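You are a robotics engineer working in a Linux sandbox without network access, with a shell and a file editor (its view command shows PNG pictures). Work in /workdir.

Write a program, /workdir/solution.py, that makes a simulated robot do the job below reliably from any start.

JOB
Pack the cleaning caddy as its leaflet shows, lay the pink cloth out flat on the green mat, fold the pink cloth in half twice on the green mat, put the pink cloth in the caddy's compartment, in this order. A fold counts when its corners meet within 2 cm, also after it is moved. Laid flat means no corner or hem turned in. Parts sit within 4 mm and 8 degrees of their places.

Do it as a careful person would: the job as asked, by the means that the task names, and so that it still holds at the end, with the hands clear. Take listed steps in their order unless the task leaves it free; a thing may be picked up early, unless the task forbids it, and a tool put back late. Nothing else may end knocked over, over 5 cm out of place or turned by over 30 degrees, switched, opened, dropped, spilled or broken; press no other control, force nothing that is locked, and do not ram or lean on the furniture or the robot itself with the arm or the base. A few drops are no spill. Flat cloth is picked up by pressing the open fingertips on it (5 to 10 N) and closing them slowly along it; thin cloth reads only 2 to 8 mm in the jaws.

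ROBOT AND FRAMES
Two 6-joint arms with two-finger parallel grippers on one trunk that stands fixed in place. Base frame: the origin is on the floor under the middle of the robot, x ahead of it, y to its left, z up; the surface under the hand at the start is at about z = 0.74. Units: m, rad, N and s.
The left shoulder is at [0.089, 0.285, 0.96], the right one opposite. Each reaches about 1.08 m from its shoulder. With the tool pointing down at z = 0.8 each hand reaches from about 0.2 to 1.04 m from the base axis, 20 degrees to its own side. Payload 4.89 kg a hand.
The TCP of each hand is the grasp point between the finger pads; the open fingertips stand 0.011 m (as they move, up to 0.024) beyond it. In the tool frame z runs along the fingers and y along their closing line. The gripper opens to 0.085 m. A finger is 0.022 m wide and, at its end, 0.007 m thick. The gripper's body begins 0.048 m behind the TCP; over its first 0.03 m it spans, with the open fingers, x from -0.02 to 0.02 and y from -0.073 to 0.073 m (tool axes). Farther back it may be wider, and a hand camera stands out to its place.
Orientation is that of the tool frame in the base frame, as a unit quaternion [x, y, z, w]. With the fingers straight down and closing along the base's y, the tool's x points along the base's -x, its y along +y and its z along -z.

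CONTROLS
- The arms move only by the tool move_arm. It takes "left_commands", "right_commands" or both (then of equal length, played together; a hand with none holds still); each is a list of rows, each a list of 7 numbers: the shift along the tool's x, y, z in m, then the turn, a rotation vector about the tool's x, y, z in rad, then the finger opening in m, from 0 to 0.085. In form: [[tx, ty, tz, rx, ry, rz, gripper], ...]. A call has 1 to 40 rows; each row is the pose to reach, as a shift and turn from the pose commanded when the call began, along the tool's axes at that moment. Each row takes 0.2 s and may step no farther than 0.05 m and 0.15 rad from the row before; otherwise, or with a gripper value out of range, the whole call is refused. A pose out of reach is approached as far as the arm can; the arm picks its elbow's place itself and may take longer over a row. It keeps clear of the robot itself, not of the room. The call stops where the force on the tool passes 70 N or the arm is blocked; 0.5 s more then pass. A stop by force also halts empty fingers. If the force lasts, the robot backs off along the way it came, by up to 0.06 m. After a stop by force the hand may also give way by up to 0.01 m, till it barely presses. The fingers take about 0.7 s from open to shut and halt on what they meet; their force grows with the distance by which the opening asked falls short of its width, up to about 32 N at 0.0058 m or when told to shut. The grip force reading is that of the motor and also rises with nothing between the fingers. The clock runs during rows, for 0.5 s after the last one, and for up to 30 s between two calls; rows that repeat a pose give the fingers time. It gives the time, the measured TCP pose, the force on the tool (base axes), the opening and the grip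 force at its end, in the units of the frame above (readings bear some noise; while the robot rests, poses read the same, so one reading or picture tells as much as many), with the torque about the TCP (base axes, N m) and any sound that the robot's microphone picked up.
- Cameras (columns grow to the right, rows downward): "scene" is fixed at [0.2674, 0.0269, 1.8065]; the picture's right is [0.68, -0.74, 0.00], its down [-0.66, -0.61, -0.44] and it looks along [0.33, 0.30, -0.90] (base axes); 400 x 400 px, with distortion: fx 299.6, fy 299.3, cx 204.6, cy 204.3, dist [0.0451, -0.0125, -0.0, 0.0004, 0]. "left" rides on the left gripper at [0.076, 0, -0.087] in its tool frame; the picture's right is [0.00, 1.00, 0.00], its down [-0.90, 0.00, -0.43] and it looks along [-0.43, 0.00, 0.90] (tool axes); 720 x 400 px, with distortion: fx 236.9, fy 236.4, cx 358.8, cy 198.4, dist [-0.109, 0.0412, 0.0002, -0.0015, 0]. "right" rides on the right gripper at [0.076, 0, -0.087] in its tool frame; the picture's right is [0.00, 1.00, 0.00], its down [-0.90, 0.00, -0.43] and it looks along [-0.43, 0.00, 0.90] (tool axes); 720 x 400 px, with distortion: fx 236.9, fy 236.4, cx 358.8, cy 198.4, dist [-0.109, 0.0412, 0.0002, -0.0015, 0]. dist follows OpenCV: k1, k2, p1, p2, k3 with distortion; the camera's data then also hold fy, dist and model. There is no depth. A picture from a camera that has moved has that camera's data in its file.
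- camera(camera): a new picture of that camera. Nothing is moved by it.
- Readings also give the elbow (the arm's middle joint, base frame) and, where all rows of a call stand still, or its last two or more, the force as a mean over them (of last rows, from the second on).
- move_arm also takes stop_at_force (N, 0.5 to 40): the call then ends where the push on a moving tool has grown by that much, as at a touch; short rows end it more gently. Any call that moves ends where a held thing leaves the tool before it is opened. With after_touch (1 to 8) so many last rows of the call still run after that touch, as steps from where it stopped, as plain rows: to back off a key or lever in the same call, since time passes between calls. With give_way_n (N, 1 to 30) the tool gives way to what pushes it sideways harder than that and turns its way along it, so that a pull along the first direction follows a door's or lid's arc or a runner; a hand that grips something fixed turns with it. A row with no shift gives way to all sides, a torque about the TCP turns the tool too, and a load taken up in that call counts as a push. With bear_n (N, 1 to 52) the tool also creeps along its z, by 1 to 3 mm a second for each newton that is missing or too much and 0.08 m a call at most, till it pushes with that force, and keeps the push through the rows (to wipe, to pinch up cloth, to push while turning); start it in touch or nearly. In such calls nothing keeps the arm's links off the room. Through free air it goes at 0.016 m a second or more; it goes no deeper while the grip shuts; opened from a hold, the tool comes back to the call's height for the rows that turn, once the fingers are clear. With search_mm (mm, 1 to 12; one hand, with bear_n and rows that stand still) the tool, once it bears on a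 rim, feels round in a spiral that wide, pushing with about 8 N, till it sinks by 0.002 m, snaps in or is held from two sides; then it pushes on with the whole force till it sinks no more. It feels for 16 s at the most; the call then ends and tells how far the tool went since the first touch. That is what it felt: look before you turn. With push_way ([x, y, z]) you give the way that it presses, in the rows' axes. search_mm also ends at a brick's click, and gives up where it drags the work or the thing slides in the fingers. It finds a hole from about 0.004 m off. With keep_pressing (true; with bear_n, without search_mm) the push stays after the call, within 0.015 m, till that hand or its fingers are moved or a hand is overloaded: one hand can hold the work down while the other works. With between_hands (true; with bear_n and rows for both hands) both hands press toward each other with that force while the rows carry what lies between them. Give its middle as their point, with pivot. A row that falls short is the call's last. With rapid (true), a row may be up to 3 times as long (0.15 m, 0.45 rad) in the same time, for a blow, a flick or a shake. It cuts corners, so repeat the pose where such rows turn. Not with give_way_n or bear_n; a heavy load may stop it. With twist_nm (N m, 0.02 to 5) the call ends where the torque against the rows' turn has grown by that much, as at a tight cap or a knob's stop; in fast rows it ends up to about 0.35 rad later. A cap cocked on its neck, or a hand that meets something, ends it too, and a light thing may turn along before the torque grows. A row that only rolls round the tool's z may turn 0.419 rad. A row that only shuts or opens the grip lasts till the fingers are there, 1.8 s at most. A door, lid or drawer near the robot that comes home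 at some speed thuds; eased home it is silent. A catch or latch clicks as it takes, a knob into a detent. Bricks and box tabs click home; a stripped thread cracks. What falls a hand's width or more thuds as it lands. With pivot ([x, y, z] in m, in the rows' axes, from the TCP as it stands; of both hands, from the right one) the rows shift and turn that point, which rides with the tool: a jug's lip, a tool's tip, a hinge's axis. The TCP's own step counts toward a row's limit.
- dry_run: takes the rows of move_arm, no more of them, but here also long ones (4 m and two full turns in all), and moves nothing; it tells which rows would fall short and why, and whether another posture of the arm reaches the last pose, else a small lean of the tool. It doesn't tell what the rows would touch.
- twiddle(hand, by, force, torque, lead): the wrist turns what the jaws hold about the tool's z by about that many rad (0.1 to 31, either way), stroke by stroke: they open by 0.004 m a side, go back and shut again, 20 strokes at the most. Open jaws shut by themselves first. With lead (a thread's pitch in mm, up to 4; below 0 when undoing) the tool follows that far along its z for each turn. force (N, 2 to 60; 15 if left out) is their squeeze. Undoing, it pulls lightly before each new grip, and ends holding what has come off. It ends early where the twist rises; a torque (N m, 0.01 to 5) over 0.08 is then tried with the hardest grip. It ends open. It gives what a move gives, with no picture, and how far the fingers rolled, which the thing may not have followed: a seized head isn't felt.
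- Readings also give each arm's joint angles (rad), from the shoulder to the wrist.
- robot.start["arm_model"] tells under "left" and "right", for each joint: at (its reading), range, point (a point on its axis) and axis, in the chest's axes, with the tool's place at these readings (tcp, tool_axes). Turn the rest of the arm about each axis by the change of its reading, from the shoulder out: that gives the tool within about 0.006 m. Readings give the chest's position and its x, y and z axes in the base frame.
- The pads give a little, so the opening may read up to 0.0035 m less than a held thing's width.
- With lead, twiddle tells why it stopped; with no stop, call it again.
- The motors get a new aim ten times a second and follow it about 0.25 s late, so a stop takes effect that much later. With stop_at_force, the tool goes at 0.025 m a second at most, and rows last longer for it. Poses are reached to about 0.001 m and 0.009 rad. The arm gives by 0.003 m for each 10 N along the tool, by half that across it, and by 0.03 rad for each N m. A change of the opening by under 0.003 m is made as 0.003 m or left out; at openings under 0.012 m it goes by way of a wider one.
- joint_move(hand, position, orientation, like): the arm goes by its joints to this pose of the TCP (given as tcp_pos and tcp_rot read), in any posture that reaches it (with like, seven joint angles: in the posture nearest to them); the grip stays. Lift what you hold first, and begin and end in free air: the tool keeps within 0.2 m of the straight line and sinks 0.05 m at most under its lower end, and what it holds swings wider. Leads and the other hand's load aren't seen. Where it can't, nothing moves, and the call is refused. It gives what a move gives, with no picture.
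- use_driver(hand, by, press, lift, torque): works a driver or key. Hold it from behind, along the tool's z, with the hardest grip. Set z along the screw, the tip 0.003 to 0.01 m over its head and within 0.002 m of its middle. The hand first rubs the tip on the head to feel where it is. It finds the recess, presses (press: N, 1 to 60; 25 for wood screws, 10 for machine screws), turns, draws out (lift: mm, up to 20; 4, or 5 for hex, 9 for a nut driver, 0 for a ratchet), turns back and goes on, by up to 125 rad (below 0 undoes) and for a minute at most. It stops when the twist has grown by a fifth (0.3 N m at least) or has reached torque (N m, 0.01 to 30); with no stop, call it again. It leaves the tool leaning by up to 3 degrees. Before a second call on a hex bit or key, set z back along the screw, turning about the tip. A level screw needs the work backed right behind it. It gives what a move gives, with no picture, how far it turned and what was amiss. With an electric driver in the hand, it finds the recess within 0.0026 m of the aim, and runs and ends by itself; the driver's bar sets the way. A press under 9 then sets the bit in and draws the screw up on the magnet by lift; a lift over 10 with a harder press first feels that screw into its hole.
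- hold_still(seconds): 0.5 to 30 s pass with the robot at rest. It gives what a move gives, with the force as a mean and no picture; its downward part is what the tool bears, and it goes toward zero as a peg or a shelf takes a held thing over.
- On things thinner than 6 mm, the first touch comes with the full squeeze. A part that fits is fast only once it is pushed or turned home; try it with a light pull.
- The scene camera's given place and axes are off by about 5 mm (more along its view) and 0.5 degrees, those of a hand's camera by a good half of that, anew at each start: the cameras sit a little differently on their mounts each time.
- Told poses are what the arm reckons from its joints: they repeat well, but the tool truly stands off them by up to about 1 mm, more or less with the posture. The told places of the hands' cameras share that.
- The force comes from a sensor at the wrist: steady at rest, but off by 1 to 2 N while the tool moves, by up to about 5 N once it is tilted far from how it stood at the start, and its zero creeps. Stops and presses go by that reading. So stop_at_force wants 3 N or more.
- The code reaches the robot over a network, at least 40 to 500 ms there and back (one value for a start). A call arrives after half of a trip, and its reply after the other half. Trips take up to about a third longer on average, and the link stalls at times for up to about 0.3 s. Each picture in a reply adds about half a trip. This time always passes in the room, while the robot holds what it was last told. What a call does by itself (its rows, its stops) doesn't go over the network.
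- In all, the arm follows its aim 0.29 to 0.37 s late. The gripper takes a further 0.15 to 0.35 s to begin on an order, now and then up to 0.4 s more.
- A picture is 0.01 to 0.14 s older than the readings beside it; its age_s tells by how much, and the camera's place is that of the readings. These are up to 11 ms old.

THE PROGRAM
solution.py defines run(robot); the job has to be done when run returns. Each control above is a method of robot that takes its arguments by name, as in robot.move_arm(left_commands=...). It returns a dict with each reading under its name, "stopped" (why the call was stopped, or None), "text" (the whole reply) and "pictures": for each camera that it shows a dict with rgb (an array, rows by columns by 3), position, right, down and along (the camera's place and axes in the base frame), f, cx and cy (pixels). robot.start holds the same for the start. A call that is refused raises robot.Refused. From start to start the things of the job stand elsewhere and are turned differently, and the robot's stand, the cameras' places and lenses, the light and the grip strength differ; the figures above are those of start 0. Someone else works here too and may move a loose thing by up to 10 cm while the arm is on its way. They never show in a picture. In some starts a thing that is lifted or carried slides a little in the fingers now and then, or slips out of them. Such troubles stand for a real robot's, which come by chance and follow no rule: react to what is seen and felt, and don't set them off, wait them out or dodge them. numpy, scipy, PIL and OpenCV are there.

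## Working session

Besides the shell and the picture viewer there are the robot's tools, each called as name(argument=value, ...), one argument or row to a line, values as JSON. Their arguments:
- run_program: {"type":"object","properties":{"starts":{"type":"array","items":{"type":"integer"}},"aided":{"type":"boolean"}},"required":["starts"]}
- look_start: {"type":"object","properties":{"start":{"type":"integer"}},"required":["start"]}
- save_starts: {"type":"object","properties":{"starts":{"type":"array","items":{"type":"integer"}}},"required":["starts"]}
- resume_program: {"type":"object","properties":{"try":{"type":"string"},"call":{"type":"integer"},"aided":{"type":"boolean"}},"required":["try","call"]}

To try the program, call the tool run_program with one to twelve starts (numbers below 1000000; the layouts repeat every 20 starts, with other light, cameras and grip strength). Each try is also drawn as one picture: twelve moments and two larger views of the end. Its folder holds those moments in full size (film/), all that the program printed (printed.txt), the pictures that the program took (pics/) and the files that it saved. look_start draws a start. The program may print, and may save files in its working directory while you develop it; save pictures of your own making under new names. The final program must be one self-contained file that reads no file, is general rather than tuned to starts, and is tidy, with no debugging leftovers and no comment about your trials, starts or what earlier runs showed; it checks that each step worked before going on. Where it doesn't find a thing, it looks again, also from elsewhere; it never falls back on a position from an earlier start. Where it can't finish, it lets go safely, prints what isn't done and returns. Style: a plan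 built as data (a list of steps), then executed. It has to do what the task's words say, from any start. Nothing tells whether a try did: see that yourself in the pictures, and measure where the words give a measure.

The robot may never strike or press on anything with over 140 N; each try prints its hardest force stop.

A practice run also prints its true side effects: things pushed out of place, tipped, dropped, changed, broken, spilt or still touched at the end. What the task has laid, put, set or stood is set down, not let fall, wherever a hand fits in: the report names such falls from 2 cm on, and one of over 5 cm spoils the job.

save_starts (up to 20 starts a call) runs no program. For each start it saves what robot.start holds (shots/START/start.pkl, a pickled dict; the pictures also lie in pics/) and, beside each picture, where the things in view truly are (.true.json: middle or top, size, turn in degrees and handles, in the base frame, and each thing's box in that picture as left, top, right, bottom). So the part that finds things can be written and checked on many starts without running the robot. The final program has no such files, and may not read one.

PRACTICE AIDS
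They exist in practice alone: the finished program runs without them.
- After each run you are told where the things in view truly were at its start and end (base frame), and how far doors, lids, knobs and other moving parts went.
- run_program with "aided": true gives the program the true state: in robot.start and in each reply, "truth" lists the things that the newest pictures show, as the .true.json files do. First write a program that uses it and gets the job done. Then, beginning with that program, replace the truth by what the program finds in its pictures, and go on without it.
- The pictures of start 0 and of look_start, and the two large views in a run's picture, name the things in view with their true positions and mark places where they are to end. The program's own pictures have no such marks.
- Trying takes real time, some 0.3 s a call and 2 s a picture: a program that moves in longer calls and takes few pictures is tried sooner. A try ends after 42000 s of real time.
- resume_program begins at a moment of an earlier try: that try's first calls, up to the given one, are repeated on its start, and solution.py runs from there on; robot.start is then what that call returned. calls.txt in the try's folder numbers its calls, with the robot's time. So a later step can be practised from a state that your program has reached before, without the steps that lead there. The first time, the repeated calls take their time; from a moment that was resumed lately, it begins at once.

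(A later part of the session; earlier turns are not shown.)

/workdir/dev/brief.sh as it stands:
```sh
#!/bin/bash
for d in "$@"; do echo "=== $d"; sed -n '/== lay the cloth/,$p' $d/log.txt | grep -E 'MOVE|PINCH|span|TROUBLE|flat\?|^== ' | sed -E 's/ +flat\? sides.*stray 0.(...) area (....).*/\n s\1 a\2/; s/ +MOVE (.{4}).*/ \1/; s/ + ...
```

```bash
cd /workdir; cat dev/a_core.py; cat dev/h_outline.py; cat dev/z_debug.py
```

```text
import itertools
from collections import namedtuple

import cv2
import numpy as np
from scipy import ndimage
from scipy.optimize import least_squares
from scipy.spatial.transform import Rotation as Rot

MAT_Z = 0.74
OPEN = 0.085
HANDS = ('left', 'right')
SIDE = {'left': 1.0, 'right': -1.0}
OTHER = {'left': 'right', 'right': 'left'}
UP = np.array([0.0, 0.0, 1.0])
CAMERA = np.array([0.076, 0.0, -0.087])
WRIST_BALL = -3  # the ball at the wrist's bend, where a motor stands out toward the other arm


class Trouble(Exception):
    """A step did not work out."""


class NoWay(Trouble):
    """A hand cannot get to where it should."""


class Rumpled(Trouble):
    """The cloth is not in the shape that the steps so far should have given it."""


# ---------------------------------------------------------------- geometry

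def unit(v):
    v = np.asarray(v, float)
    return v / max(np.linalg.norm(v), 1e-9)


def heading(angle):
    return np.array([np.cos(angle), np.sin(angle)])


def angle_of(v):
    return float(np.arctan2(v[1], v[0]))


def wrap(angle):
    return (angle + np.pi) % (2 * np.pi) - np.pi


def cross2(a, b):
    return a[..., 0] * b[..., 1] - a[..., 1] * b[..., 0]


def at(xy, z):
    return np.array([xy[0], xy[1], z])


def down(yaw=0.0, pitch=0.0):
    """Fingers down, the camera on the side opposite to `yaw`; `pitch` swings the fingers toward `yaw`."""
    return Rot.from_euler('z', yaw) * Rot.from_euler('y', -pitch) * Rot.from_quat([0, 1, 0, 0])


def yaw_of(turn):
    across = turn.apply([0, 1, 0])
    return float(np.arctan2(-across[0], across[1]))


def split_turn(start, end):
    """A turn as a swing about the vertical, which never passes the wrist's end stop, and a tipping of the tool."""
    yaws = yaw_of(start), yaw_of(end)
    tilts = [Rot.from_euler('z', -yaw) * turn for yaw, turn in zip(yaws, (start, end))]
    return yaws[0], tilts[0], yaws[1] - yaws[0], (tilts[0].inv() * tilts[1]).as_rotvec()


def tip_reach(opening):
    """How far the fingertips stand beyond the TCP."""
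    return float(np.interp(opening, [0.0, 0.02, 0.04, 0.06, OPEN], [0.0243, 0.024, 0.0225, 0.019, 0.011]))


# ---------------------------------------------------------------- pictures

class Picture:
    """A camera picture with its projection."""

    def __init__(self, data):
        self.rgb = np.asarray(data['rgb'])
        self.position = np.array(data['position'], float)
        self.axes = Rot.from_matrix(np.array([data['right'], data['down'], data['along']], float).T).as_matrix()
        self.focal = np.array([data['f'], data.get('fy', data['f'])], float)
        self.centre = np.array([data['cx'], data['cy']], float)
        self.dist = np.array(data.get('dist', np.zeros(5)), float)

    def project(self, points):
        """Pixels of base-frame points; points outside the lens's field land far off the picture."""
        q = (np.asarray(points, float) - self.position) @ self.axes
        depth = np.maximum(q[..., 2], 1e-6)
        x, y = np.clip(q[..., 0] / depth, -4, 4), np.clip(q[..., 1] / depth, -4, 4)
        k1, k2, p1, p2, k3 = self.dist
        r2 = x * x + y * y
        gain = np.maximum(1 + r2 * (k1 + r2 * (k2 + r2 * k3)), 0.5)
        return np.stack([x * gain + 2 * p1 * x * y + p2 * (r2 + 2 * x * x),
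                         y * gain + p1 * (r2 + 2 * y * y) + 2 * p2 * x * y], -1) * self.focal + self.centre

    def rays(self, pixels):
        lens = np.array([[self.focal[0], 0, self.centre[0]], [0, self.focal[1], self.centre[1]], [0, 0, 1]])
        flat = cv2.undistortPointsIter(np.asarray(pixels, float).reshape(-1, 1, 2), lens, self.dist, None, None,
                                       (cv2.TERM_CRITERIA_COUNT, 30, 0)).reshape(-1, 2)
        return np.c_[flat, np.ones(len(flat))] @ self.axes.T

    def on_level(self, pixels, z):
        """Where the pixels' rays meet the level plane at height z."""
        rays = self.rays(pixels)
        return (self.position + rays * (z - self.position[2]) / np.minimum(rays[:, 2:], -1e-3))[:, :2]

    def sample(self, layer, points, outside=0.0):
        """Values of a picture layer at base-frame points."""
        pixels = self.project(points).astype(np.float32)
        shape = pixels.shape[:-1]
        pixels = pixels.reshape(shape[0], -1, 2)
        values = cv2.remap(layer, pixels[..., 0], pixels[..., 1], cv2.INTER_LINEAR, borderValue=(outside,) * 3)
        return values.reshape(shape + layer.shape[2:])


class Grid:
    """A level raster of the bench: rows run along x, columns along y."""

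    def __init__(self, middle, half, cell):
        self.cell = cell
        self.low = np.asarray(middle, float)[:2] - half
        counts = np.ceil(2 * np.broadcast_to(half, 2) / cell).astype(int) + 1
        self.xy = self.low + cell * np.stack(np.meshgrid(*map(np.arange, counts), indexing='ij'), -1)

    def points(self, z):
        return np.dstack([self.xy, np.full(self.xy.shape[:2], z)])

    def outline(self, mask):
        """The outline of the mask's largest patch, counter-clockwise, in metres."""
        contours, _ = cv2.findContours(mask.astype(np.uint8), cv2.RETR_EXTERNAL, cv2.CHAIN_APPROX_NONE)
        line = self.low + self.cell * max(contours, key=cv2.contourArea)[:, 0, ::-1]
        return line if cross2(line, np.roll(line, -1, 0)).sum() > 0 else line[::-1]


# ---------------------------------------------------------------- arms

class Arm:
    """Kinematics of one arm, for many poses at once."""

    def __init__(self, model, chest, chest_axes):
        to_base = np.array(chest_axes, float).T
        self.moving = [i for i, axis in enumerate(model['axis']) if np.any(axis)]
        self.zero = np.array(model['at'])[self.moving]
        self.limits = np.array(model['range'])[self.moving]
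        self.points = np.array(model['point'])[self.moving] @ to_base.T + chest
        self.axes = np.array([unit(model['axis'][i]) for i in self.moving]) @ to_base.T
        self.tcp = to_base @ model['tcp'] + chest
        self.tool = Rot.from_matrix(to_base @ np.array(model['tool_axes']).T).as_matrix()

    def forward(self, angles):
        """Joint points, joint axes, TCP and tool axes for each row of joint angles."""
        turn, shift = np.tile(np.eye(3), (len(angles), 1, 1)), np.zeros((len(angles), 3))
        points, axes = [], []
        for point, axis, change in zip(self.points, self.axes, (angles - self.zero).T):
            points.append(turn @ point + shift)
            axes.append(turn @ axis)
            turn = turn @ Rot.from_rotvec(change[:, None] * axis).as_matrix()
            shift = points[-1] - turn @ point
        return np.stack(points, 1), np.stack(axes, 1), turn @ self.tcp + shift, turn @ self.tool

    def solve(self, positions, turns):
        """Joint angles for TCP poses in the working posture, and whether each is reached with room to spare."""
        positions = np.atleast_2d(positions)
        turns = np.broadcast_to(turns.as_matrix(), (len(positions), 3, 3))
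        angles = np.tile(self.zero, (len(positions), 1))
        for _ in range(30):
            points, axes, tcp, tool = self.forward(angles)
            miss = np.c_[positions - tcp, 0.3 * Rot.from_matrix(turns @ tool.transpose(0, 2, 1)).as_rotvec()]
            lever = np.dstack([np.cross(axes, tcp[:, None] - points), 0.3 * axes])
            step = np.linalg.solve(lever @ lever.transpose(0, 2, 1) + 1e-4 * np.eye(6), lever @ miss[..., None])[..., 0]
            angles = angles + step / np.maximum(1, np.abs(step).max(1, keepdims=True) / 0.35)
        angles[:, 5] = wrap(angles[:, 5])
        spare = np.array([0.1, 0.1, 0.25, 0.1, 0.1, 0.12])
        inside = ((angles > self.limits[:, 0] + spare) & (angles < self.limits[:, 1] - spare)).all(1)
        return angles, inside & (np.linalg.norm(miss, axis=1) < 5e-4) & (np.sin(angles[:, 4]) > 0.3)

    def link_balls(self, angles):
        """Balls (centres, radii) that cover the elbow, the forearm and the wrist."""
        points = self.forward(angles)[0]
        spans = [(2, 3, (0, 0.25, 0.5, 0.75), 0.055), (3, 4, (-0.16, 0.2, 0.6, 1.0), 0.046), (4, 5, (0.5, 1.0), 0.046)]
        centres = [points[:, a] + t * (points[:, b] - points[:, a]) for a, b, shares, _ in spans for t in shares]
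        return np.stack(centres, 1), np.array([radius for _, _, shares, radius in spans for _ in shares])


def hand_balls(opening):
    """Balls (tool-frame centres, radii) that cover the gripper and its camera."""
    half, tip = opening / 2, tip_reach(opening)
    balls = [(0, 0, z, 0.04) for z in (-0.11, -0.14, -0.17, -0.2, -0.24)]
    balls += [(0, 0, -0.07, 0.026), (0.081, 0, -0.097, 0.019), (0.055, 0, -0.11, 0.01)]
    balls += [(-0.043, 0, z, 0.019) for z in (-0.092, -0.112)]
    for s in (-1, 1):
        elbow = np.array([half + 0.019, tip - 0.051])
        shoulder = np.array([np.interp(opening, [0, 0.04, OPEN], [0.055, 0.063, 0.061]), tip - 0.097])
        balls += [(x, s * (half + 0.0055), tip - z, 0.007) for x in (-0.006, 0.006) for z in (0.007, 0.018, 0.03)]
        balls += [(x, s * y, z, 0.011) for x in (-0.006, 0.006) for y, z in np.linspace(elbow, shoulder, 4)]
        balls += [(0, s * 0.022, -0.075, 0.023), (0, s * (half / 2 + 0.012), tip - 0.06, 0.018)]
    balls = np.array(balls)
    return balls[:, :3], balls[:, 3]


class Rig:
    """The robot, moved by base-frame poses."""

    def __init__(self, robot):
        self.robot = robot
        self.reading = robot.start
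        self.grip = {hand: OPEN for hand in HANDS}
        chest = np.array(self.reading['chest position'], float)
        self.arms = {hand: Arm(self.reading['arm_model'][hand], chest, self.reading['chest axes']) for hand in HANDS}

    def position(self, hand):
        return np.array(self.reading[hand + '_tcp_pos'], float)

    def turn(self, hand):
        return Rot.from_quat(self.reading[hand + '_tcp_rot'])

    def width(self, hand):
        return self.reading[hand + '_grip_width']

    def force(self, hand):
        return np.array(self.reading[hand + '_contact_force'], float)

    def send(self, rows, **options):
        """Plays tool-frame rows ({hand: rows}) and tells why they stopped, if they did."""
        commands = {hand + '_commands': np.asarray(rows[hand], float).tolist() for hand in rows}
        self.reading = self.robot.move_arm(**commands, **options)
        for hand in rows:
            self.grip[hand] = float(rows[hand][-1][6])
        return self.reading['stopped']

    def trace(self, ways, step=0.045, spin=0.14):
        """Cuts way points ({hand: [(position, turn, opening), ...]}) into short steps, in time with each other.

        A turn or opening of None stays as it is. Each list begins with the hand's present pose.
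        """
        poses = {hand: [(self.position(hand), self.turn(hand), self.grip[hand])] for hand in ways}
        for stage in zip(*ways.values()):
            legs, count = {}, 1
            for hand, (position, turn, opening) in zip(ways, stage):
                p, r, g = poses[hand][-1]
                yaw, tilt, swing, tip = split_turn(r, r if turn is None else turn)
                legs[hand] = (p, np.asarray(position, float) - p, yaw, tilt, swing, tip, g if opening is None else opening)
                count = max(count, np.linalg.norm(legs[hand][1]) / step, (abs(swing) + np.linalg.norm(tip)) / spin)
            for hand, (p, shift, yaw, tilt, swing, tip, opening) in legs.items():
                poses[hand] += [(p + t * shift, Rot.from_euler('z', yaw + t * swing) * tilt * Rot.from_rotvec(t * tip), opening)
                                for t in np.linspace(0, 1, int(np.ceil(count)) + 1)[1:]]
        return poses

    def meets_itself(self, hand, way):
        """Whether the robot reckons that the arm would meet its body along this way; only a leaning tool is at risk."""
        (origin, start, _), *poses = self.trace({hand: way})[hand]
        if all(turn.apply(UP)[2] < -0.9 for _, turn, _ in poses):
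            return False
        rows = [[*start.inv().apply(p - origin), *(start.inv() * r).as_rotvec(), g] for p, r, g in poses[::-1 - len(poses) // 40][::-1]]
        return "robot's body" in self.robot.dry_run(**{hand + '_commands': np.array(rows).tolist()})['text']

    def follow(self, ways, step=0.045, spin=0.14, rest=0, **options):
        """Leads the hands together through their way points. Returns the reason of a stop, or None."""
        poses = {hand: way + way[-1:] * rest for hand, way in self.trace(ways, step, spin).items()}
        first, total = 1, len(next(iter(poses.values())))
        while first < total:
            rows = {}
            for hand, way in poses.items():
                origin, back = way[first - 1][0], way[first - 1][1].inv()
                rows[hand] = np.array([[*back.apply(p - origin), *(back * r).as_rotvec(), g] for p, r, g in way[first:first + 40]])
            turned = np.max([np.linalg.norm(block[:, 3:6], axis=1) for block in rows.values()], axis=0)
            count = int(np.argmax(turned > 2.6)) or len(turned)
            stopped = self.send({hand: block[:count] for hand, block in rows.items()}, **options)
            first += count
            if not stopped and max(np.linalg.norm(way[first - 1][0] - self.position(hand)) for hand, way in poses.items()) > 0.025:
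                stopped = 'a hand has fallen short of its place'
            if stopped:
                return stopped
        return None

    def go(self, hand, position, turn=None, opening=None, **options):
        return self.follow({hand: [(position, turn, opening)]}, **options)

    def fingers(self, hands, openings, **options):
        """Works the fingers through these openings, one a row, while the tools stand."""
        return self.send({hand: [[0, 0, 0, 0, 0, 0, opening] for opening in openings] for hand in hands}, **options)


def remount(picture, turn, shift):
    """Corrects a picture's pose by a small turn and shift in the camera's own axes."""
    picture.position = picture.position + picture.axes @ shift
    picture.axes = picture.axes @ turn.as_matrix()



# ---------------------------------------------------------------- seeing the cloth

CLOTH = 0.294
DIAGONAL = 0.41
CLOTH_PAINT = (332, 20, 0.25)
Tip = namedtuple('Tip', 'xy out angle')


def cloth_mask(view, points):
    red, green = view.colour[..., 0], view.colour[..., 1]
    near = cv2.dilate((view.paint(*CLOTH_PAINT) * view.clear > 0.5).astype(np.uint8), np.ones((5, 5)))
    return ndimage.binary_opening(view.sample((red - green) / (red + green) * near, points) > 0.12, iterations=2)


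class Outline:
    """The cloth's outline at some height, as points 2 mm apart, counter-clockwise."""

    def __init__(self, view, grid, mask, z):
        line = ndimage.gaussian_filter1d(grid.outline(mask), 1.5, axis=0, mode='wrap')
        line = np.r_[line, line[:1]]
        run = np.r_[0, np.cumsum(np.linalg.norm(np.diff(line, axis=0), axis=1))]
        self.line = np.stack([np.interp(np.arange(0, run[-1], 0.002), run, column) for column in line.T], 1)
        moments = cv2.moments((1000 * self.line).astype(np.float32))
        self.area = moments['m00'] / 1e6
        self.middle = np.array([moments['m10'], moments['m01']]) / moments['m00'] / 1000
        beyond = self.line + 0.008 * np.array([unit(p - self.middle) for p in self.line])
        self.whole = view.sample(view.clear, np.c_[beyond, np.full(len(beyond), z)][None]).min() > 0.5

    def tips(self):
        """The outline's convex bends, and points along its plain stretches: where each points, and what angle it encloses."""
        def step(count):
            return np.roll(self.line, -count, 0)

        def enclosed(ahead, behind):
            return np.arctan2(cross2(ahead, behind), (ahead * behind).sum(1)) % (2 * np.pi)

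        bend = enclosed(step(10) - self.line, step(-10) - self.line)
        ahead, behind = step(19) - step(3), step(-19) - step(-3)
        angle = enclosed(ahead, behind)
        peaks = (bend == ndimage.minimum_filter1d(bend, 17, mode='wrap')) & (bend < np.radians(152)) & (angle < np.radians(155))
        plain = ~ndimage.maximum_filter1d(peaks, 29, mode='wrap') & (np.arange(len(peaks)) % 12 == 0) & (angle < np.radians(195))
        return [Tip(self.line[i], heading(angle_of(ahead[i]) + angle[i] / 2 + np.pi), angle[i]) for i in np.flatnonzero(peaks | plain)]

    def frame(self):
        """The corners of the four-sided figure that fits the outline, and how far the two stray from each other."""
        corners = cv2.boxPoints(cv2.minAreaRect((1000 * self.line).astype(np.float32))).astype(float) / 1000
        if cross2(corners[1] - corners[0], corners[2] - corners[1]) < 0:
            corners = corners[::-1]
        for _ in range(2):
            borders = np.linspace(corners, np.roll(corners, -1, 0), 60)
            side = np.linalg.norm(self.line[:, None, None] - borders, axis=-1).min(1).argmin(1)
            if np.bincount(side, minlength=4).min() < 8:
                return corners, np.inf
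            lines = [cv2.fitLine((1000 * self.line[side == k][3:-3]).astype(np.float32), cv2.DIST_HUBER, 0, 0.01, 0.01).reshape(2, 2)
                     for k in range(4)]
            corners = np.array([p + d * cross2(q - p, e) / (cross2(d, e) + 1e-9)
                                for (d, p), (e, q) in zip(lines[-1:] + lines, lines)], float) / 1000
        borders = np.linspace(corners, np.roll(corners, -1, 0), 100).reshape(-1, 2)
        gaps = np.linalg.norm(self.line[:, None] - borders, axis=-1)
        return corners, max(gaps.min(0).max(), gaps.min(1).max())

    def corners(self):
        """The outermost points toward the frame's corners."""
        frame, _ = self.frame()
        return self.line[np.argmax(self.line @ (frame - np.roll(frame, 2, 0)).T, axis=0)]

    def nearest(self, xy):
        return self.line[np.argmin(np.linalg.norm(self.line - xy, axis=1))]


def spot_cloth(view, z=MAT_Z + 0.003):
    grid = Grid(view.on_level(view.centre, z)[0], 0.42, 0.001)
    mask = cloth_mask(view, grid.points(z))
    if mask.sum() * grid.cell ** 2 < 0.005:
        return None
    return Outline(view, grid, mask, z)


def free_width(view, front, left):
    """Where the free stretch of mat that begins at `left` ends on the right."""
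    grid = Grid((front + 0.19, left - 0.38), np.array([0.17, 0.18]), 0.002)
    points = grid.points(MAT_Z)
    free = (view.sample(view.paint(146, 28, 0.13), points) > 0.5) | ndimage.binary_dilation(cloth_mask(view, points), iterations=8)
    taken = ndimage.binary_opening(~free & (view.sample(view.clear, points) > 0.9), iterations=2).any(0)
    return np.max(grid.xy[0, taken, 1], initial=grid.low[1])

# ---------------------------------------------------------------- debugging aids
import time, pickle
MODEL = {'left': {'at': [-0.21502, -0.09809, 0.0, 1.86785, 1.77238, 1.56957, -0.21433], 'range': [[-2.96706, 2.96706], [-1.65806, 1.95477], [0.0, 0.0], [0.03491, 2.86234], [-1.15192, 4.76475], [-2.96706, 2.96706], [-3.05433, 3.05433]], 'point': [[0.06, 0.42, 0.0], [0.0894, 0.2852, 0.0], [0.0894, 0.2852, 0.0], [0.0208, 0.4043, 0.423], [0.3962, 0.4863, 0.3455], [0.4233, 0.3622, 0.3455], [0.5213, 0.3835, 0.2458]], 'axis': [[0.0, 0.0, -1.0], [-0.2133, 0.977, 0.0], [0.0, 0.0, 0.0], [-0.2133, 0.977, 0.0], [0.2133, -0.977, 0.0], [0.977, 0.2133, 0.0029], [-0.003, 0.0006, 1.0]], 'slides': [False, False, False, False, False, False, False], 'tcp': [0.5218, 0.3834, 0.1038], 'tool_axes': [[-1.0, -0.0007, -0.003], [-0.0007, 1.0, -0.0006], [0.003, -0.0006, -1.0]]}, 'right': {'at': [0.47578, 0.366, 0.0, 1.45491, 1.82143, 1.57097, 0.47543], 'range': [[-2.96706, 2.96706], [-1.65806, 1.95477], [0.0, 0.0], [0.03491, 2.86234], [-1.15192, 4.76475], [-2.96706, 2.96706], [-3.05433, 3.05433]], 'point': [[0.06, -0.42, 0.0], [-0.0032, -0.2973, 0.0], [-0.0032, -0.2973, 0.0], [0.192, -0.3441, 0.3968], [0.5296, -0.1702, 0.2998], [0.4715, -0.0573, 0.2998], [0.5604, -0.0115, 0.1998]], 'axis': [[0.0, 0.0, 1.0], [-0.458, 0.8889, 0.0], [0.0, 0.0, 0.0], [-0.458, 0.8889, 0.0], [0.458, -0.8889, 0.0], [-0.8889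, -0.458, -0.0005], [0.0005, 0.0, -1.0]], 'slides': [False, False, False, False, False, False, False], 'tcp': [0.5605, -0.0115, 0.0578], 'tool_axes': [[-1.0, -0.0003, -0.0005], [-0.0003, 1.0, 0.0], [0.0005, 0.0, -1.0]]}}
_LOG = open('log.txt', 'w', buffering=1)
def log(*a): print(*a, file=_LOG)
class Spy:
    def __init__(s, robot):
        s._r = robot; s.start = robot.start; s.Refused = robot.Refused; s.truth = {t['name']: t for t in robot.start.get('truth') or []}; s.n = 0; s.clock = 0
        s.resumed = 'arm_model' not in s.start
        if 'left_tcp_pos' not in s.start: s.start = s.hold_still(seconds=0.5)
        s.start = dict(s.start); s.start.setdefault('arm_model', MODEL)
    def __getattr__(s, name):
        f = getattr(s._r, name)
        def call(**kw):
            t = time.time(); r = f(**kw); s.n += 1
            for x in r.get('truth') or []: s.truth[x['name']] = x
            if 'clock' in r:
                if not r['stopped'] and any(w in r['text'] for w in ('short', 'near', 'reach')): log('   TEXT', ' / '.join(l for l in r['text'].split('\n') if any(w in l for w in ('short', 'near', 'reach')))[:300])
                s.clock = r['clock']
                hs = [h for h in HANDS if h + '_commands' in kw or kw.get('hand') == h] or HANDS
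                log('#%d t=%.1f' % (s.n, r['clock']), *['%s%s F%s%s w%.4f' % (h[0], r[h + '_tcp_pos'], r[h + '_contact_force'], ' M%s' % r[h + '_moment'] if 'bear_n' in kw else '', r[h + '_grip_width']) for h in hs],
                      *['%s=%s' % (k, v) for k, v in kw.items() if 'commands' not in k and k != 'push_way'], ('STOP ' + r['stopped'][:150]) if r['stopped'] else '', *[l for l in r['text'].split('\n') if 'sound' in l or 'heard' in l or 'felt' in l], '(%.0fs)' % (time.time() - t))
            elif name == 'camera':
                c = [x for x in r.get('truth') or [] if x['name'] == 'pink cloth']
                log('#%d pic %s' % (s.n, kw['camera']), *(['cloth', c[0]['own_corners'], 'open', c[0]['lies_open'], 'top', c[0]['top_z']] if c and SHOW_CLOTH[0] else []))
            return r
        return call
SHOW_CLOTH = [True]
SHOT = [0]; RECORDS = []; VARIANT = 0; TRIAL = dict(along=0.018, inward=0.028, span=0.04, depth=0.02, opening=0.05, press=0, gather=0.04, tilt=0.0038, pin=0.031, force=12, inset=0.015, lean=0.25, flip=np.pi / 2, cut=0.006); RNG = np.random.default_rng()
def truth_corners(bench):
    c = bench.rig.robot.truth.get('pink cloth')
    return (np.array(c['own_corners']), c['lies_open']) if c else (np.zeros((4, 3)), 0)
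def show(bench, text):
    c, o = truth_corners(bench); d = lambda i, j: int(round(1000 * float(np.linalg.norm(c[i] - c[j]))))
    log('   TRUE', text, c.round(3).tolist(), '01', d(0, 1), '23', d(2, 3), '03', d(0, 3), '12', d(1, 2), '02', d(0, 2), '13', d(1, 3), 'open', o)
def draw(bench, marks=(), text=''):
    view = bench.view; mid = view.on_level(view.centre, MAT_Z)[0] if view.position[2] < 1.08 else bench.zone.middle
    g = Grid(mid, 0.26, 0.001)
    im = (np.clip(view.sample(view.colour, g.points(MAT_Z + 0.002)) * 1.25, 0, 1) * 255).astype(np.uint8)[:, :, ::-1].copy()
    px = lambda p: tuple(int(round(v)) for v in ((np.asarray(p)[:2] - g.low) / g.cell)[::-1])
    for i, p in enumerate(truth_corners(bench)[0]):
        cv2.circle(im, px(view.on_level(view.project(p), MAT_Z)[0]), 6, [(255, 0, 0), (0, 255, 255), (255, 255, 0), (0, 0, 0)][i], 2)
    for p in marks: cv2.drawMarker(im, px(p), (255, 255, 255), cv2.MARKER_TILTED_CROSS, 16, 2)
    im = im[::-1, ::-1].copy()
    cv2.putText(im, '%d o%.2f %s' % (bench.rig.robot.n, truth_corners(bench)[1], text), (4, 26), 0, 0.9, (0, 255, 255), 2)
    cv2.imwrite('snap_%02d.jpg' % SHOT[0], im)
def record(bench, outline):
    SHOT[0] += 1; draw(bench); v = bench.view; rig = bench.rig
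    RECORDS.append(dict(n=rig.robot.n, pic=dict(rgb=v.rgb, position=v.position, right=v.axes[:, 0], down=v.axes[:, 1], along=v.axes[:, 2], f=v.focal[0], fy=v.focal[1], cx=v.centre[0], cy=v.centre[1], dist=v.dist),
                        tcp=rig.position('left'), quat=rig.turn('left').as_quat(), width=rig.width('left'), truth=rig.robot.truth.get('pink cloth'), zone=vars(bench.zone)))
    pickle.dump(RECORDS, open('cloth.pkl', 'wb')); show(bench, 'seen %d' % SHOT[0])
def note_choice(bench, tips, beliefs, taken, score):
    draw(bench, [tips[i].xy for i in taken], 's%.2f' % score)
    RECORDS[-1].update(taken=taken, beliefs=beliefs, tips=[tuple(t) for t in tips]); c = truth_corners(bench)[0]
    log('   CHOICE', taken, round(score, 2), *['%s%d/%.2f/%dmm' % ('*' * (i in taken), np.degrees(t.angle), beliefs[i], 1000 * np.linalg.norm(c[:, :2] - t.xy, axis=1).min()) for i, t in enumerate(tips) if t.angle < 2.5 or i in taken])
def new_trial():
    TRIAL.update(depth=float(RNG.choice([0.022, 0.028])), opening=float(RNG.choice([0.028, 0.034, 0.04])), press=int(RNG.integers(2))); log('   TRIAL', TRIAL)
def note_pinch(bench, spots, attempt):
    c = truth_corners(bench)[0]
    for h, spot in spots.items():
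        d = np.linalg.norm(c - tip_of(bench.rig, h), axis=1)
        log('   PINCH', h, 'try', attempt, 'open %.3f w %.4f' % (spot.opening, bench.rig.width(h)), 'corner', d.argmin(), '%dmm' % (1000 * d.min()))
def note_hang(bench, spots):
    c = truth_corners(bench)[0]
    log('   HANG', *['%s %s' % (h[0], (1000 * np.linalg.norm(c - tip_of(bench.rig, h), axis=1)).astype(int).tolist()) for h in spots], 'drop', (1000 * (tip_of(bench.rig, list(spots)[0])[2] - c[:, 2])).astype(int).tolist())
def pic_of(v):
    return dict(rgb=v.rgb, position=v.position, right=v.axes[:, 0], down=v.axes[:, 1], along=v.axes[:, 2], f=v.focal[0], fy=v.focal[1], cx=v.centre[0], cy=v.centre[1], dist=v.dist)
def second_view(bench):
    rig = bench.rig; rig.go('left', rig.position('left') + [0, 0.17, -0.06]); v = bench.look()
    RECORDS[-1]['second'] = dict(pic=pic_of(v), tcp=rig.position('left'), quat=rig.turn('left').as_quat(), width=rig.width('left'))
DROP = [None]
def note_fallen(bench, item, shape):
    t = bench.rig.robot.truth.get(item.name)
    log('   FALLEN', item.name, None if shape is None else (shape.middle.round(4).tolist(), shape.axis.round(2).tolist()), 'true', {k: t[k] for k in t if k not in ('name', 'box')} if t else None)
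def note_lifted(bench, item, held, grasp):
    if DROP[0] == item.name:
        DROP[0] = None; rig = bench.rig; log('   TEST DROP', item.name)
        end = held.tcp_for(bench.caddy.place(item.well), MAT_Z + 0.14, grasp.end_turn); share = RNG.uniform(0.4, 1)
        travel(rig, bench.room, 'left', at(rig.position('left') + share * (end - rig.position('left')) + [0, -0.01, 0], end[2]), grasp.end_turn, load=held.balls)
        rig.fingers(['left'], [grasp.opening]); rig.go('left', rig.position('left') + 0.02 * UP, rest=4); rig.fingers(['left'], [0])
def setup19(robot):
    rig = Rig(robot); SHOW_CLOTH[0] = False
    bench = Bench(rig); bench.corner = np.array([0.406, 0.577]); bench.room = Room(0.598, 0.775); bench.room.things['caddy'] = Caddy((0.66, 0.385), 0)
    for item in ITEMS: bench.room.things[item.name] = bench.seat_of(item)
    bench.zone = Zone(0.406, 0.775, -0.25, 0.17)
    return bench
def setup_at(robot, ox, oy, right=-0.208):
    rig = Rig(robot); SHOW_CLOTH[0] = False
    bench = Bench(rig); bench.corner = np.array([0.456 + ox, 0.627 + oy]); bench.room = Room(0.648 + oy, 0.84 + ox); bench.room.things['caddy'] = Caddy((0.71 + ox, 0.435 + oy), 0)
    for item in ITEMS: bench.room.things[item.name] = bench.seat_of(item); bench.packed.add(item.name)
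    bench.zone = Zone(0.456 + ox, 0.84 + ox, right + oy, 0.27 + oy)
    return bench
FILM = []
def film(bench, text, hands=HANDS):
    for h in hands:
        im = np.asarray(bench.rig.robot.camera(camera=h)['pictures'][h]['rgb'])[100:400, 160:560, ::-1].copy()
        cv2.putText(im, '%s %s w%.1f' % (h[0], text, 1000 * bench.rig.width(h)), (3, 14), 0, 0.5, (0, 255, 255), 1); FILM.append(im)
    pickle.dump(FILM, open('film.pkl', 'wb'))
LIMIT = 1100
class TimeUp(Exception): pass
_see_cloth, _run = globals().get('see_cloth'), globals().get('run')
def see_cloth(bench, *a, **k):
    if getattr(bench.rig.robot, 'clock', 0) > LIMIT and not bench.folds: raise TimeUp
    return _see_cloth(bench, *a, **k)
def run(robot):
    SHOW_CLOTH[0] = False
    try: _run(Spy(robot))
    except TimeUp: print('TIME UP')
```

```bash
cd /workdir; grep -n "" runs/049_start615/log.txt | sed -n '/#250 /,$p' | cut -c1-260 | head -120
```

```text
273:#250 pic left
274:#251 t=462.6 l[0.554, 0.3003, 1.1001] F[-0.1, -0.6, 0.0] w0.0853  (4s)
275:#252 pic left
276:#253 t=465.2 l[0.6405, 0.3469, 0.8995] F[-0.1, 0.0, 0.8] w0.0853  (6s)
277:#254 pic left
278:#255 t=466.7 l[0.6225, 0.2359, 0.9005] F[0.3, 0.6, 0.2] w0.0853  (4s)
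279:#256 pic left
280:#257 t=468.4 l[0.5413, 0.3471, 0.9005] F[0.1, -0.6, -0.5] w0.0853  (5s)
281:#258 pic left
282:   fits [4233, 4234, 3252, 3457, 3636, 3637]
283:   agreements [0.88, 0.86, 0.68]
284:   FALLEN solder tube ([0.6292, 0.3429, 0.7598], [0.21, 0.98, 0.0]) true {'centre': [0.63, 0.345, 0.756], 'size': [0.023, 0.023, 0.086], 'yaw': -12.0, 'tilt': 90, 'foot_top_z': [0.741, 0.771]}
285:   RETRIEVE rake
286:   RAKE 0.015 0.0154 [ 0.98 -0.21 -0.  ]
287:#259 t=493.9 l[0.615, 0.3465, 0.8518] F[-0.1, -0.1, 0.6] w0.0000  (67s)
288:#260 t=495.2 l[0.6132, 0.3465, 0.8071] F[0.1, 0.0, 0.6] w0.0000  (4s)
289:#261 t=497.3 l[0.6143, 0.3462, 0.7935] F[-0.2, 0.1, 0.9] w0.0000 stop_at_force=3 STOP stopped in row 7 (left hand): the force on the tool changed by as much as was asked; the commanded pose now lies on the row's line, as far along as th (7s)
290:#262 t=500.4 l[0.6467, 0.3394, 0.7936] F[-0.3, 0.1, 0.3] w0.0000 stop_at_force=10  (12s)
291:#263 t=501.7 l[0.6473, 0.339, 0.8633] F[-0.2, -0.1, -0.2] w0.0000  (4s)
292:#264 t=505.8 l[0.5546, 0.3007, 1.1004] F[0.1, -0.2, -0.4] w0.0848  (11s)
293:#265 pic left
294:#266 t=507.4 l[0.5541, 0.2999, 1.1006] F[0.0, -0.2, 0.0] w0.0848  (4s)
295:#267 pic left
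296:#268 t=510.0 l[0.641, 0.3486, 0.8998] F[-0.1, -0.3, 0.5] w0.0848  (5s)
297:#269 pic left
298:#270 t=511.5 l[0.6232, 0.2376, 0.9002] F[-0.3, 0.2, 0.1] w0.0848  (3s)
299:#271 pic left
300:#272 t=513.5 l[0.5403, 0.3474, 0.8998] F[0.2, -1.1, -0.6] w0.0848  (4s)
301:#273 pic left
302:   fits [4185, 4184, 3235, 3414, 3576, 3603]
303:   agreements [0.88, 0.86, 0.66]
304:   FALLEN solder tube ([0.6291, 0.343, 0.7587], [0.2, 0.98, 0.0]) true {'centre': [0.629, 0.345, 0.756], 'size': [0.023, 0.023, 0.086], 'yaw': -11.0, 'tilt': 90, 'foot_top_z': [0.741, 0.772]}
305:#275 t=542.7 l[0.6232, 0.3144, 0.8779] F[-0.9, 1.0, 0.2] w0.0369  (11s)
306:   RETRIEVE relay
307:#276 t=543.6 l[0.6229, 0.315, 0.8621] F[-0.3, 0.7, -0.1] w0.0369  (3s)
308:#277 t=547.5 l[0.6239, 0.3142, 0.7929] F[-0.6, 0.8, -0.5] w0.0369 stop_at_force=8 STOP stopped in row 16 (left hand): the force on the tool changed by as much as was asked; the commanded pose now lies on the row's line, as far along as t (10s)
309:#278 t=549.0 l[0.6229, 0.3148, 0.8765] F[-0.4, 0.7, -0.6] w0.0369  (3s)
310:   RAKE 0.011 0.0154 [ 0.98 -0.2  -0.  ]
311:#280 t=555.1 l[0.6158, 0.3395, 0.8766] F[0.2, -0.1, 0.2] w0.0000  (13s)
312:#281 t=557.2 l[0.6137, 0.3462, 0.852] F[0.1, 0.0, 0.4] w0.0000  (6s)
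313:#282 t=558.5 l[0.6136, 0.3462, 0.8052] F[-0.1, -0.1, 0.5] w0.0000  (4s)
314:#283 t=560.4 l[0.6146, 0.3455, 0.7936] F[0.0, -0.2, 1.1] w0.0000 stop_at_force=3 STOP stopped in row 7 (left hand): the force on the tool changed by as much as was asked; the commanded pose now lies on the row's line, as far along as th (7s)
315:#284 t=563.5 l[0.6467, 0.3394, 0.7935] F[0.0, -0.3, 0.1] w0.0000 stop_at_force=10  (11s)
316:#285 t=564.9 l[0.6468, 0.3392, 0.8633] F[0.3, -0.1, -0.2] w0.0000  (4s)
317:#286 t=569.0 l[0.5544, 0.2997, 1.1002] F[0.2, -0.2, -0.3] w0.0853  (9s)
318:#287 pic left
319:#288 t=570.7 l[0.5546, 0.2997, 1.1003] F[0.2, 0.0, -0.2] w0.0853  (3s)
320:#289 pic left
321:#290 t=573.2 l[0.6421, 0.3458, 0.8996] F[0.0, -0.5, 0.7] w0.0853  (5s)
322:#291 pic left
323:#292 t=574.8 l[0.6214, 0.2365, 0.9001] F[0.3, 0.5, 0.5] w0.0853  (3s)
324:#293 pic left
325:#294 t=576.5 l[0.5423, 0.3472, 0.9001] F[0.3, -1.3, -0.6] w0.0853  (3s)
326:#295 pic left
327:   fits [4192, 4190, 3121, 3411, 3612, 3618]
328:   agreements [0.88, 0.86, 0.68]
329:   FALLEN solder tube ([0.6303, 0.3431, 0.7578], [0.2, 0.98, 0.0]) true {'centre': [0.63, 0.345, 0.756], 'size': [0.023, 0.023, 0.086], 'yaw': -11.0, 'tilt': 90, 'foot_top_z': [0.741, 0.772]}
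330:#297 t=602.3 l[0.6245, 0.3151, 0.8766] F[-0.4, 0.9, 0.4] w0.0369  (10s)
331:   RETRIEVE relay
332:#298 t=603.2 l[0.6253, 0.314, 0.861] F[-0.6, 0.8, 0.0] w0.0369  (3s)
333:#299 t=607.5 l[0.6235, 0.3151, 0.7723] F[-3.0, -0.4, 1.6] w0.0372 stop_at_force=8  (10s)
334:#300 pic left
335:   between 0.8
336:#301 t=613.5 l[0.6237, 0.3155, 0.7727] F[-3.0, 1.5, 1.1] w0.0291  (24s)
337:#302 t=614.8 l[0.6242, 0.315, 0.7727] F[-0.6, 0.8, -0.4] w0.0372  (5s)
338:#303 t=616.6 l[0.6236, 0.3148, 0.8763] F[-0.5, 0.6, -0.4] w0.0376  (5s)
339:TROUBLE the fingers have missed the solder tube
340:#304 t=617.9 l[0.6236, 0.3148, 0.8764] F[-0.7, 0.6, -0.2] w0.0496  (3s)
341:#305 t=619.1 l[0.6238, 0.3147, 0.9493] F[0.0, 0.6, -0.4] w0.0496  (3s)
342:== pack the solder tube
343:#307 t=624.7 l[0.5538, 0.2985, 1.1006] F[0.2, -0.8, 0.1] w0.0853  (12s)
344:#308 pic left
345:#309 t=626.5 l[0.5538, 0.3, 1.1005] F[0.3, -0.7, 0.2] w0.0853  (3s)
346:#310 pic left
347:#311 t=629.0 l[0.6436, 0.345, 0.9] F[0.0, 0.0, 0.6] w0.0853  (6s)
348:#312 pic left
349:#313 t=630.6 l[0.6231, 0.2347, 0.899] F[0.2, 0.0, -0.1] w0.0853  (4s)
350:#314 pic left
351:#315 t=632.7 l[0.5432, 0.3463, 0.9004] F[0.3, -1.2, -0.1] w0.0853  (5s)
352:#316 pic left
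353:   fits [3464, 3465, 2391, 2800, 2919, 2930]
354:   agreements [0.8, 0.76, 0.5]
355:   FALLEN solder tube ([0.6331, 0.3438, 0.7558], [0.04, 1.0, 0.0]) true {'centre': [0.63, 0.345, 0.756], 'size': [0.023, 0.023, 0.086], 'yaw': -2.0, 'tilt': 90, 'foot_top_z': [0.741, 0.772]}
356:#317 t=651.2 l[0.6333, 0.3305, 0.8664] F[0.3, -0.1, 0.7] w0.0372  (47s)
357:   RETRIEVE relay
358:#318 t=652.1 l[0.6319, 0.3311, 0.8511] F[0.2, -0.2, 0.0] w0.0372  (3s)
359:#319 t=655.7 l[0.6328, 0.331, 0.7917] F[-0.4, -0.3, 2.2] w0.0372 stop_at_force=8 STOP stopped in row 15 (left hand): the force on the tool changed by as much as was asked; the commanded pose now lies on the row's line, as far along as t (9s)
360:#320 t=657.0 l[0.6322, 0.3314, 0.8671] F[0.3, 0.1, 0.1] w0.0372  (5s)
361:   RAKE 0.01 0.0154 [ 1.   -0.04 -0.  ]
362:#321 t=661.2 l[0.6169, 0.3227, 0.8478] F[0.0, -0.2, 0.6] w0.0000  (10s)
363:#322 t=662.5 l[0.6169, 0.3231, 0.8024] F[0.5, -0.2, 0.5] w0.0000  (3s)
364:#323 t=664.2 l[0.6162, 0.3223, 0.7936] F[0.2, -0.6, 1.2] w0.0000 stop_at_force=3 STOP stopped in row 6 (left hand): the force on the tool changed by as much as was asked; the commanded pose now lies on the row's line, as far along as th (7s)
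365:#324 t=667.3 l[0.6497, 0.3217, 0.7935] F[0.1, -0.2, 0.3] w0.0000 stop_at_force=10  (13s)
366:#325 t=668.6 l[0.6496, 0.3216, 0.8637] F[0.2, -0.1, 0.2] w0.0000  (4s)
367:#326 t=671.2 l[0.5555, 0.3012, 1.0996] F[0.1, 0.0, 0.0] w0.0853  (6s)
368:#327 pic left
369:#328 t=672.8 l[0.5541, 0.2995, 1.1009] F[0.2, -0.5, -0.1] w0.0853  (4s)
370:#329 pic left
371:#330 t=675.3 l[0.6418, 0.346, 0.8992] F[0.2, -0.5, 0.6] w0.0853  (7s)
372:#331 pic left
373:#332 t=676.9 l[0.6242, 0.2349, 0.9001] F[0.3, -0.1, 0.3] w0.0853  (3s)
374:#333 pic left
375:#334 t=678.6 l[0.544, 0.3459, 0.9004] F[0.6, -1.0, -0.3] w0.0853  (3s)
376:#335 pic left
377:   fits [3476, 3479, 2524, 2814, 2936, 2946]
378:   agreements [0.79, 0.77, 0.51]
379:   FALLEN solder tube ([0.6324, 0.3435, 0.7564], [0.05, 1.0, 0.0]) true {'centre': [0.63, 0.345, 0.756], 'size': [0.023, 0.023, 0.086], 'yaw': -2.0, 'tilt': 90, 'foot_top_z': [0.741, 0.772]}
380:#336 t=693.6 l[0.632, 0.3301, 0.867] F[0.4, -0.2, 0.8] w0.0376  (45s)
381:   RETRIEVE relay
382:#337 t=694.5 l[0.6312, 0.3312, 0.8522] F[-0.1, -0.1, 0.5] w0.0376  (2s)
383:#338 t=698.6 l[0.6322, 0.3304, 0.7705] F[-1.5, 0.6, 1.2] w0.0380 stop_at_force=8  (10s)
384:#339 pic left
385:   between 0.74
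386:#340 t=704.7 l[0.6315, 0.3303, 0.7713] F[-3.8, 0.0, 3.5] w0.0260  (24s)
387:#341 t=705.8 l[0.6321, 0.3309, 0.8174] F[-0.7, 0.4, -6.8] w0.0268  (8s)
388:#342 t=710.1 l[0.7282, 0.3371, 0.825] F[-0.1, -0.3, 0.4] w0.0156  (35s)
389:TROUBLE the solder tube has slipped from the fingers
390:#343 t=711.4 l[0.7277, 0.3371, 0.8254] F[0.1, -0.1, 0.3] w0.0276  (5s)
391:#344 t=712.7 l[0.728, 0.3372, 0.9496] F[0.0, -0.3, -0.3] w0.0276  (6s)
```

```bash
cd /workdir; bash dev/brief.sh runs/049_start607 runs/049_start609 runs/049_start610 runs/049_start614 | cut -c1-2500; python3 dev/f1.py runs/048_* runs/049_* | cut -c1-220
```

```text
=== runs/049_start607
== lay the cloth out flat | s033 a0.23 shov | s023 a0.25 pick l:w103c3@26 | s051 a0.37 spre l:w48c0@33 r:w20c3@26 r:w79c3@27 sp244 -1 | s037 a0.36 shov | s030 a0.37 spre l:w59c0@22 r:w35c3@28 sp232 -1 | s020 a0.35 spre l:w108c1@27 r:w44c0@59 sp237 -1 | s018 a0.74 spre l:w24c0@25 r:w44c3@15 sp240 1 | s008 a0.88 spre l:w33c3@25 r:w73c2@14 sp258 1 | s011 a0.82 spre l:w33c3@20 r:w48c2@5 sp263 1 | s008 a0.79 spre l:w40c3@19 r:w40c2@13 sp268 1 | s017 a0.78 spre l:w29c0@21 r:w35c1@20 sp265 -1 | s007 a0.99 brus | s005 a0.99 == fold the cloth in half l:w40c2@128 r:w33c1@130 == fold the cloth in half again l:w99c3@174 r:w33c2@115 TROUBLE the fold is not neat == lay the cloth out flat | s027 a0.32 pick l:w53c3@21 | s038 a0.38 spre l:w40c3@77 r:w44c2@41 sp240 -1 | s023 a0.66 spre l:w33c0@24 r:w29c3@24 sp264 1 | s006 a0.98 == fold the cloth in half l:w33c3@131 r:w35c2@131 == fold the cloth in half again l:w40c3@181 r:w64c3@120 == put the cloth in the compartment l:w44c1@170 
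=== runs/049_start609
== lay the cloth out flat | s041 a0.24 shov | s053 a0.25 pick l:w72c3@31 | s078 a0.44 spre l:w48c1@20 r:w39c2@76 sp237 -1 | s048 a0.82 spre l:w45c1@32 r:w33c0@22 sp262 1 | s020 a0.86 brus | s019 a0.86 spre l:w27c0@28 r:w27c3@22 sp260 -1 | s016 a0.87 spre l:w27c1@9 r:w27c2@22 sp255 1 | s014 a0.94 stro | s014 a0.98 brus | s014 a0.99 spre l:w45c2@21 r:w33c3@21 sp259 -1 | s009 a0.80 spre l:w45c1@8 r:w33c0@21 sp256 1 | s009 a0.95 stro | s010 a0.98 brus | s011 a0.98 spre l:w27c0@23 r:w27c3@26 sp257 -1 | s012 a0.89 spre l:w21c1@31 r:w27c2@23 l:w39c1@33 sp254 1 | s013 a0.95 stro TROUBLE the cloth does not come to lie flat == lay the cloth out flat | s005 a0.99 == fold the cloth in half l:w27c1@129 r:w27c3@130 == fold the cloth in half again l:w48c0@166 r:w48c2@128 == put the cloth in the compartment l:w39c0@149 
=== runs/049_start610
== lay the cloth out flat | s028 a0.19 pick l:w23c3@20 | s081 a0.44 spre l:w36c1@25 r:w60c2@119 sp260 -1 | s050 a0.28 spre l:w44c1@17 r:w68c0@87 sp232 -1 | s036 a0.35 pick l:w52c3@28 | s039 a0.27 pick l:w36c2@35 | s033 a0.39 spre l:w112c0@64 r:w36c3@20 sp274 1 | s025 a0.36 pick l:w36c3@25 | s089 a0.39 spre l:w29c1@28 r:w32c3@106 sp264 -1 | s012 a0.71 spre l:w32c0@22 r:w32c3@15 sp252 1 | s008 a0.93 stro | s006 a0.93 brus | s005 a0.93 stro | s006 a0.93 spre l:w23c0@28 r:w29c1@22 sp258 -1 | s014 a0.96 stro | s015 a0.97 brus | s007 a0.98 == fold the cloth in half l:w29c3@128 r:w29c1@128 == fold the cloth in half again l:w52c3@159 r:w44c3@118 == put the cloth in the compartment l:w40c3@155 
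=== runs/049_start614
== lay the cloth out flat flat? sides [0.175 0.426 0.109 0.282] stray inf area 0.237 [0.574 0.54 0.527 0.576] shov | s042 a0.27 pick l:w43c3@25 | s012 a0.40 shov | s019 a0.41 spre l:w25c1@31 r:w50c2@28 sp259 1 | s044 a0.50 spre l:w115c1@72 r:w76c3@72 sp297 1 | s021 a0.50 spre l:w32c1@19 r:w07c2@20 r:w43c2@26 sp260 -1 | s027 a0.43 pick l:w47c1@87 | s025 a0.43 pick l:w14c3@18 l:w32c3@31 | s026 a0.35 pick l:w32c0@56 | s026 a0.36 pick l:w29c3@8 SLIP | s023 a0.20 pick r:w83c0@77 | s029 a0.32 pick l:w36c2@30 | s065 a0.40 spre l:w29c0@29 r:w43c3@42 sp230 -1 | s010 a0.35 spre l:w29c0@28 r:w14c1@98 r:w76c1@92 sp268 -1 | s029 a0.71 spre l:w00c1@9 r:w29c2@26 l:w58c1@12 sp245 1 | s013 a0.88 spre l:w29c2@29 r:w32c3@21 sp257 1 TROUBLE the cloth does not come to lie flat == lay the cloth out flat | s032 a0.97 spre l:w29c2@23 r:w32c3@22 sp257 1 | s033 a0.97 brus | s006 a0.98 == fold the cloth in half l:w29c3@129 r:w29c1@128 == fold the cloth in half again l:w47c1@173 r:w47c1@119 TROUBLE the fold is not neat == lay the cloth out flat | s028 a0.27 pick l:w47c3@100 | s042 a0.25 pick l:w83c3@80 | s011 a0.24 pick l:w32c2@29 | s046 a0.37 pick l:w40c0@26 | s047 a0.45 spre l:w36c2@26 r:w32c3@27 sp258 -1 | s030 a0.81 spre l:w29c2@22 r:w36c3@3 sp253 1 
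500 off   2.4   0.9 w [26, 26] drawn L [15. 14.] R [17. 17.] | hang zL [36. 31.] zR [33. 31.] dy  12  11 | laid dy   4   1
503 off   0.2  -2.2 w [28, 36] drawn L [15. 25.] R [17. 15.] | hang zL [33. 42.] zR [33. 36.] dy  15  18 | laid dy   0   6
504 off  -0.4   0.2 w [31, 23] drawn L [19. 15.] R [17. 15.] | hang zL [33. 35.] zR [33. 32.] dy   2   6 | laid dy   4   4
504 off  -0.8  -2.2 w [28, 28] drawn L [15. 16.] R [16. 17.] | hang zL [35. 31.] zR [35. 32.] dy   6   3 | laid dy   5   1
505 off  -3.2   0.4 w [28, 28] drawn L [17. 16.] R [14. 16.] | hang zL [33. 37.] zR [33. 36.] dy   6  10 | laid dy   2   9
506 off  -0.4  -3.2 w [40, 28] drawn L [17. 18.] R [18. 14.] | hang zL [33. 39.] zR [33. 36.] dy   8   8 | laid dy   2   8
507 off  -0.5  -1.3 w [23, 27] drawn L [15. 16.] R [16. 16.] | hang zL [33. 34.] zR [35. 36.] dy   8   7 | laid dy   4   3
509 off   0.8   0.5 w [28, 28] drawn L [17. 18.] R [17. 17.] | hang zL [33. 35.] zR [32. 32.] dy  14  10 | laid dy   3   4
509 off  -1.2   0.1 w [28, 28] drawn L [18. 15.] R [16. 16.] | hang zL [33. 34.] zR [33. 34.] dy  13  15 | laid dy   2   1
510 off   3.1  -2.1 w [28, 28] drawn L [15. 18.] R [17. 15.] | hang zL [35. 32.] zR [33. 34.] dy   8   6 | laid dy   5   2
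511 off   0.2  -2.0 w [27, 27] drawn L [18. 16.] R [17. 15.] | hang zL [34. 34.] zR [35. 32.] dy  17  13 | laid dy   4   8
512 off   2.0  -1.9 w [23, 28] drawn L [15. 18.] R [17. 16.] | hang zL [41. 34.] zR [35. 33.] dy   2   7 | laid dy   4   3
513 off   0.0   0.1 w [31, 31] drawn L [17. 15.] R [14. 16.] | hang zL [35. 30.] zR [36. 32.] dy   3   2 | laid dy   3   2
518 off   1.4  -1.1 w [23, 28, 20] drawn L [16. 32.] R [18. 32.] | hang zL [34. 51.] zR [34. 50.] dy   1  16 | laid dy   3   5
601 off  -1.3  -5.4 w [30, 30] drawn L [19. 16.] R [15. 11.] | hang zL [34. 33.] zR [32. 35.] dy   1  13 | laid dy   3   2
602 off   1.9  -0.5 w [27, 27] drawn L [16. 16.] R [16. 15.] | hang zL [41. 34.] zR [35. 34.] dy  12   7 | laid dy   5  16
603 off  -0.4  -5.8 w [38, 35, 0] drawn L [18. 20.] R [21. 12.] | hang zL [40. 35.] zR [42. 34.] dy   5  12 | laid dy   7   7
607 off  -2.8  -5.4 w [33, 40] drawn L [18. 18.] R [15. 14.] | hang zL [37. 35.] zR [34. 37.] dy   4  13 | laid dy  15   4
607 off  -1.3   1.2 w [35, 33] drawn L [16. 15.] R [15. 17.] | hang zL [33. 34.] zR [35. 33.] dy   8   3 | laid dy   2   5
608 off  -1.7  -3.4 w [28, 28] drawn L [17. 12.] R [17. 13.] | hang zL [33. 34.] zR [33. 35.] dy   4   1 | laid dy   2   4
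609 off  -1.4  -0.9 w [27, 27] drawn L [17. 18.] R [15. 15.] | hang zL [38. 41.] zR [35. 35.] dy  25  10 | laid dy  29  18
610 off  -1.9  -0.4 w [28, 28] drawn L [18. 17.] R [16. 14.] | hang zL [35. 40.] zR [36. 32.] dy  11  -1 | laid dy   2  19
614 off  -0.8  -2.5 w [28, 28] drawn L [18. 17.] R [16. 14.] | hang zL [40. 35.] zR [38. 33.] dy   9   3 | laid dy   5  10
616 off   1.1   1.7 w [28, 28] drawn L [16. 16.] R [19. 16.] | hang zL [34. 31.] zR [37. 31.] dy   2   5 | laid dy   3   3
617 off  -2.8  -7.4 w [37, 37] drawn L [18. 17.] R [18. 12.] | hang zL [33. 33.] zR [34. 34.] dy   1  17 | laid dy   0   3
619 off  -5.2  -3.2 w [28, 28] drawn L [18. 20.] R [13. 14.] | hang zL [34. 32.] zR [35. 31.] dy   4   7 | laid dy   4   4
```

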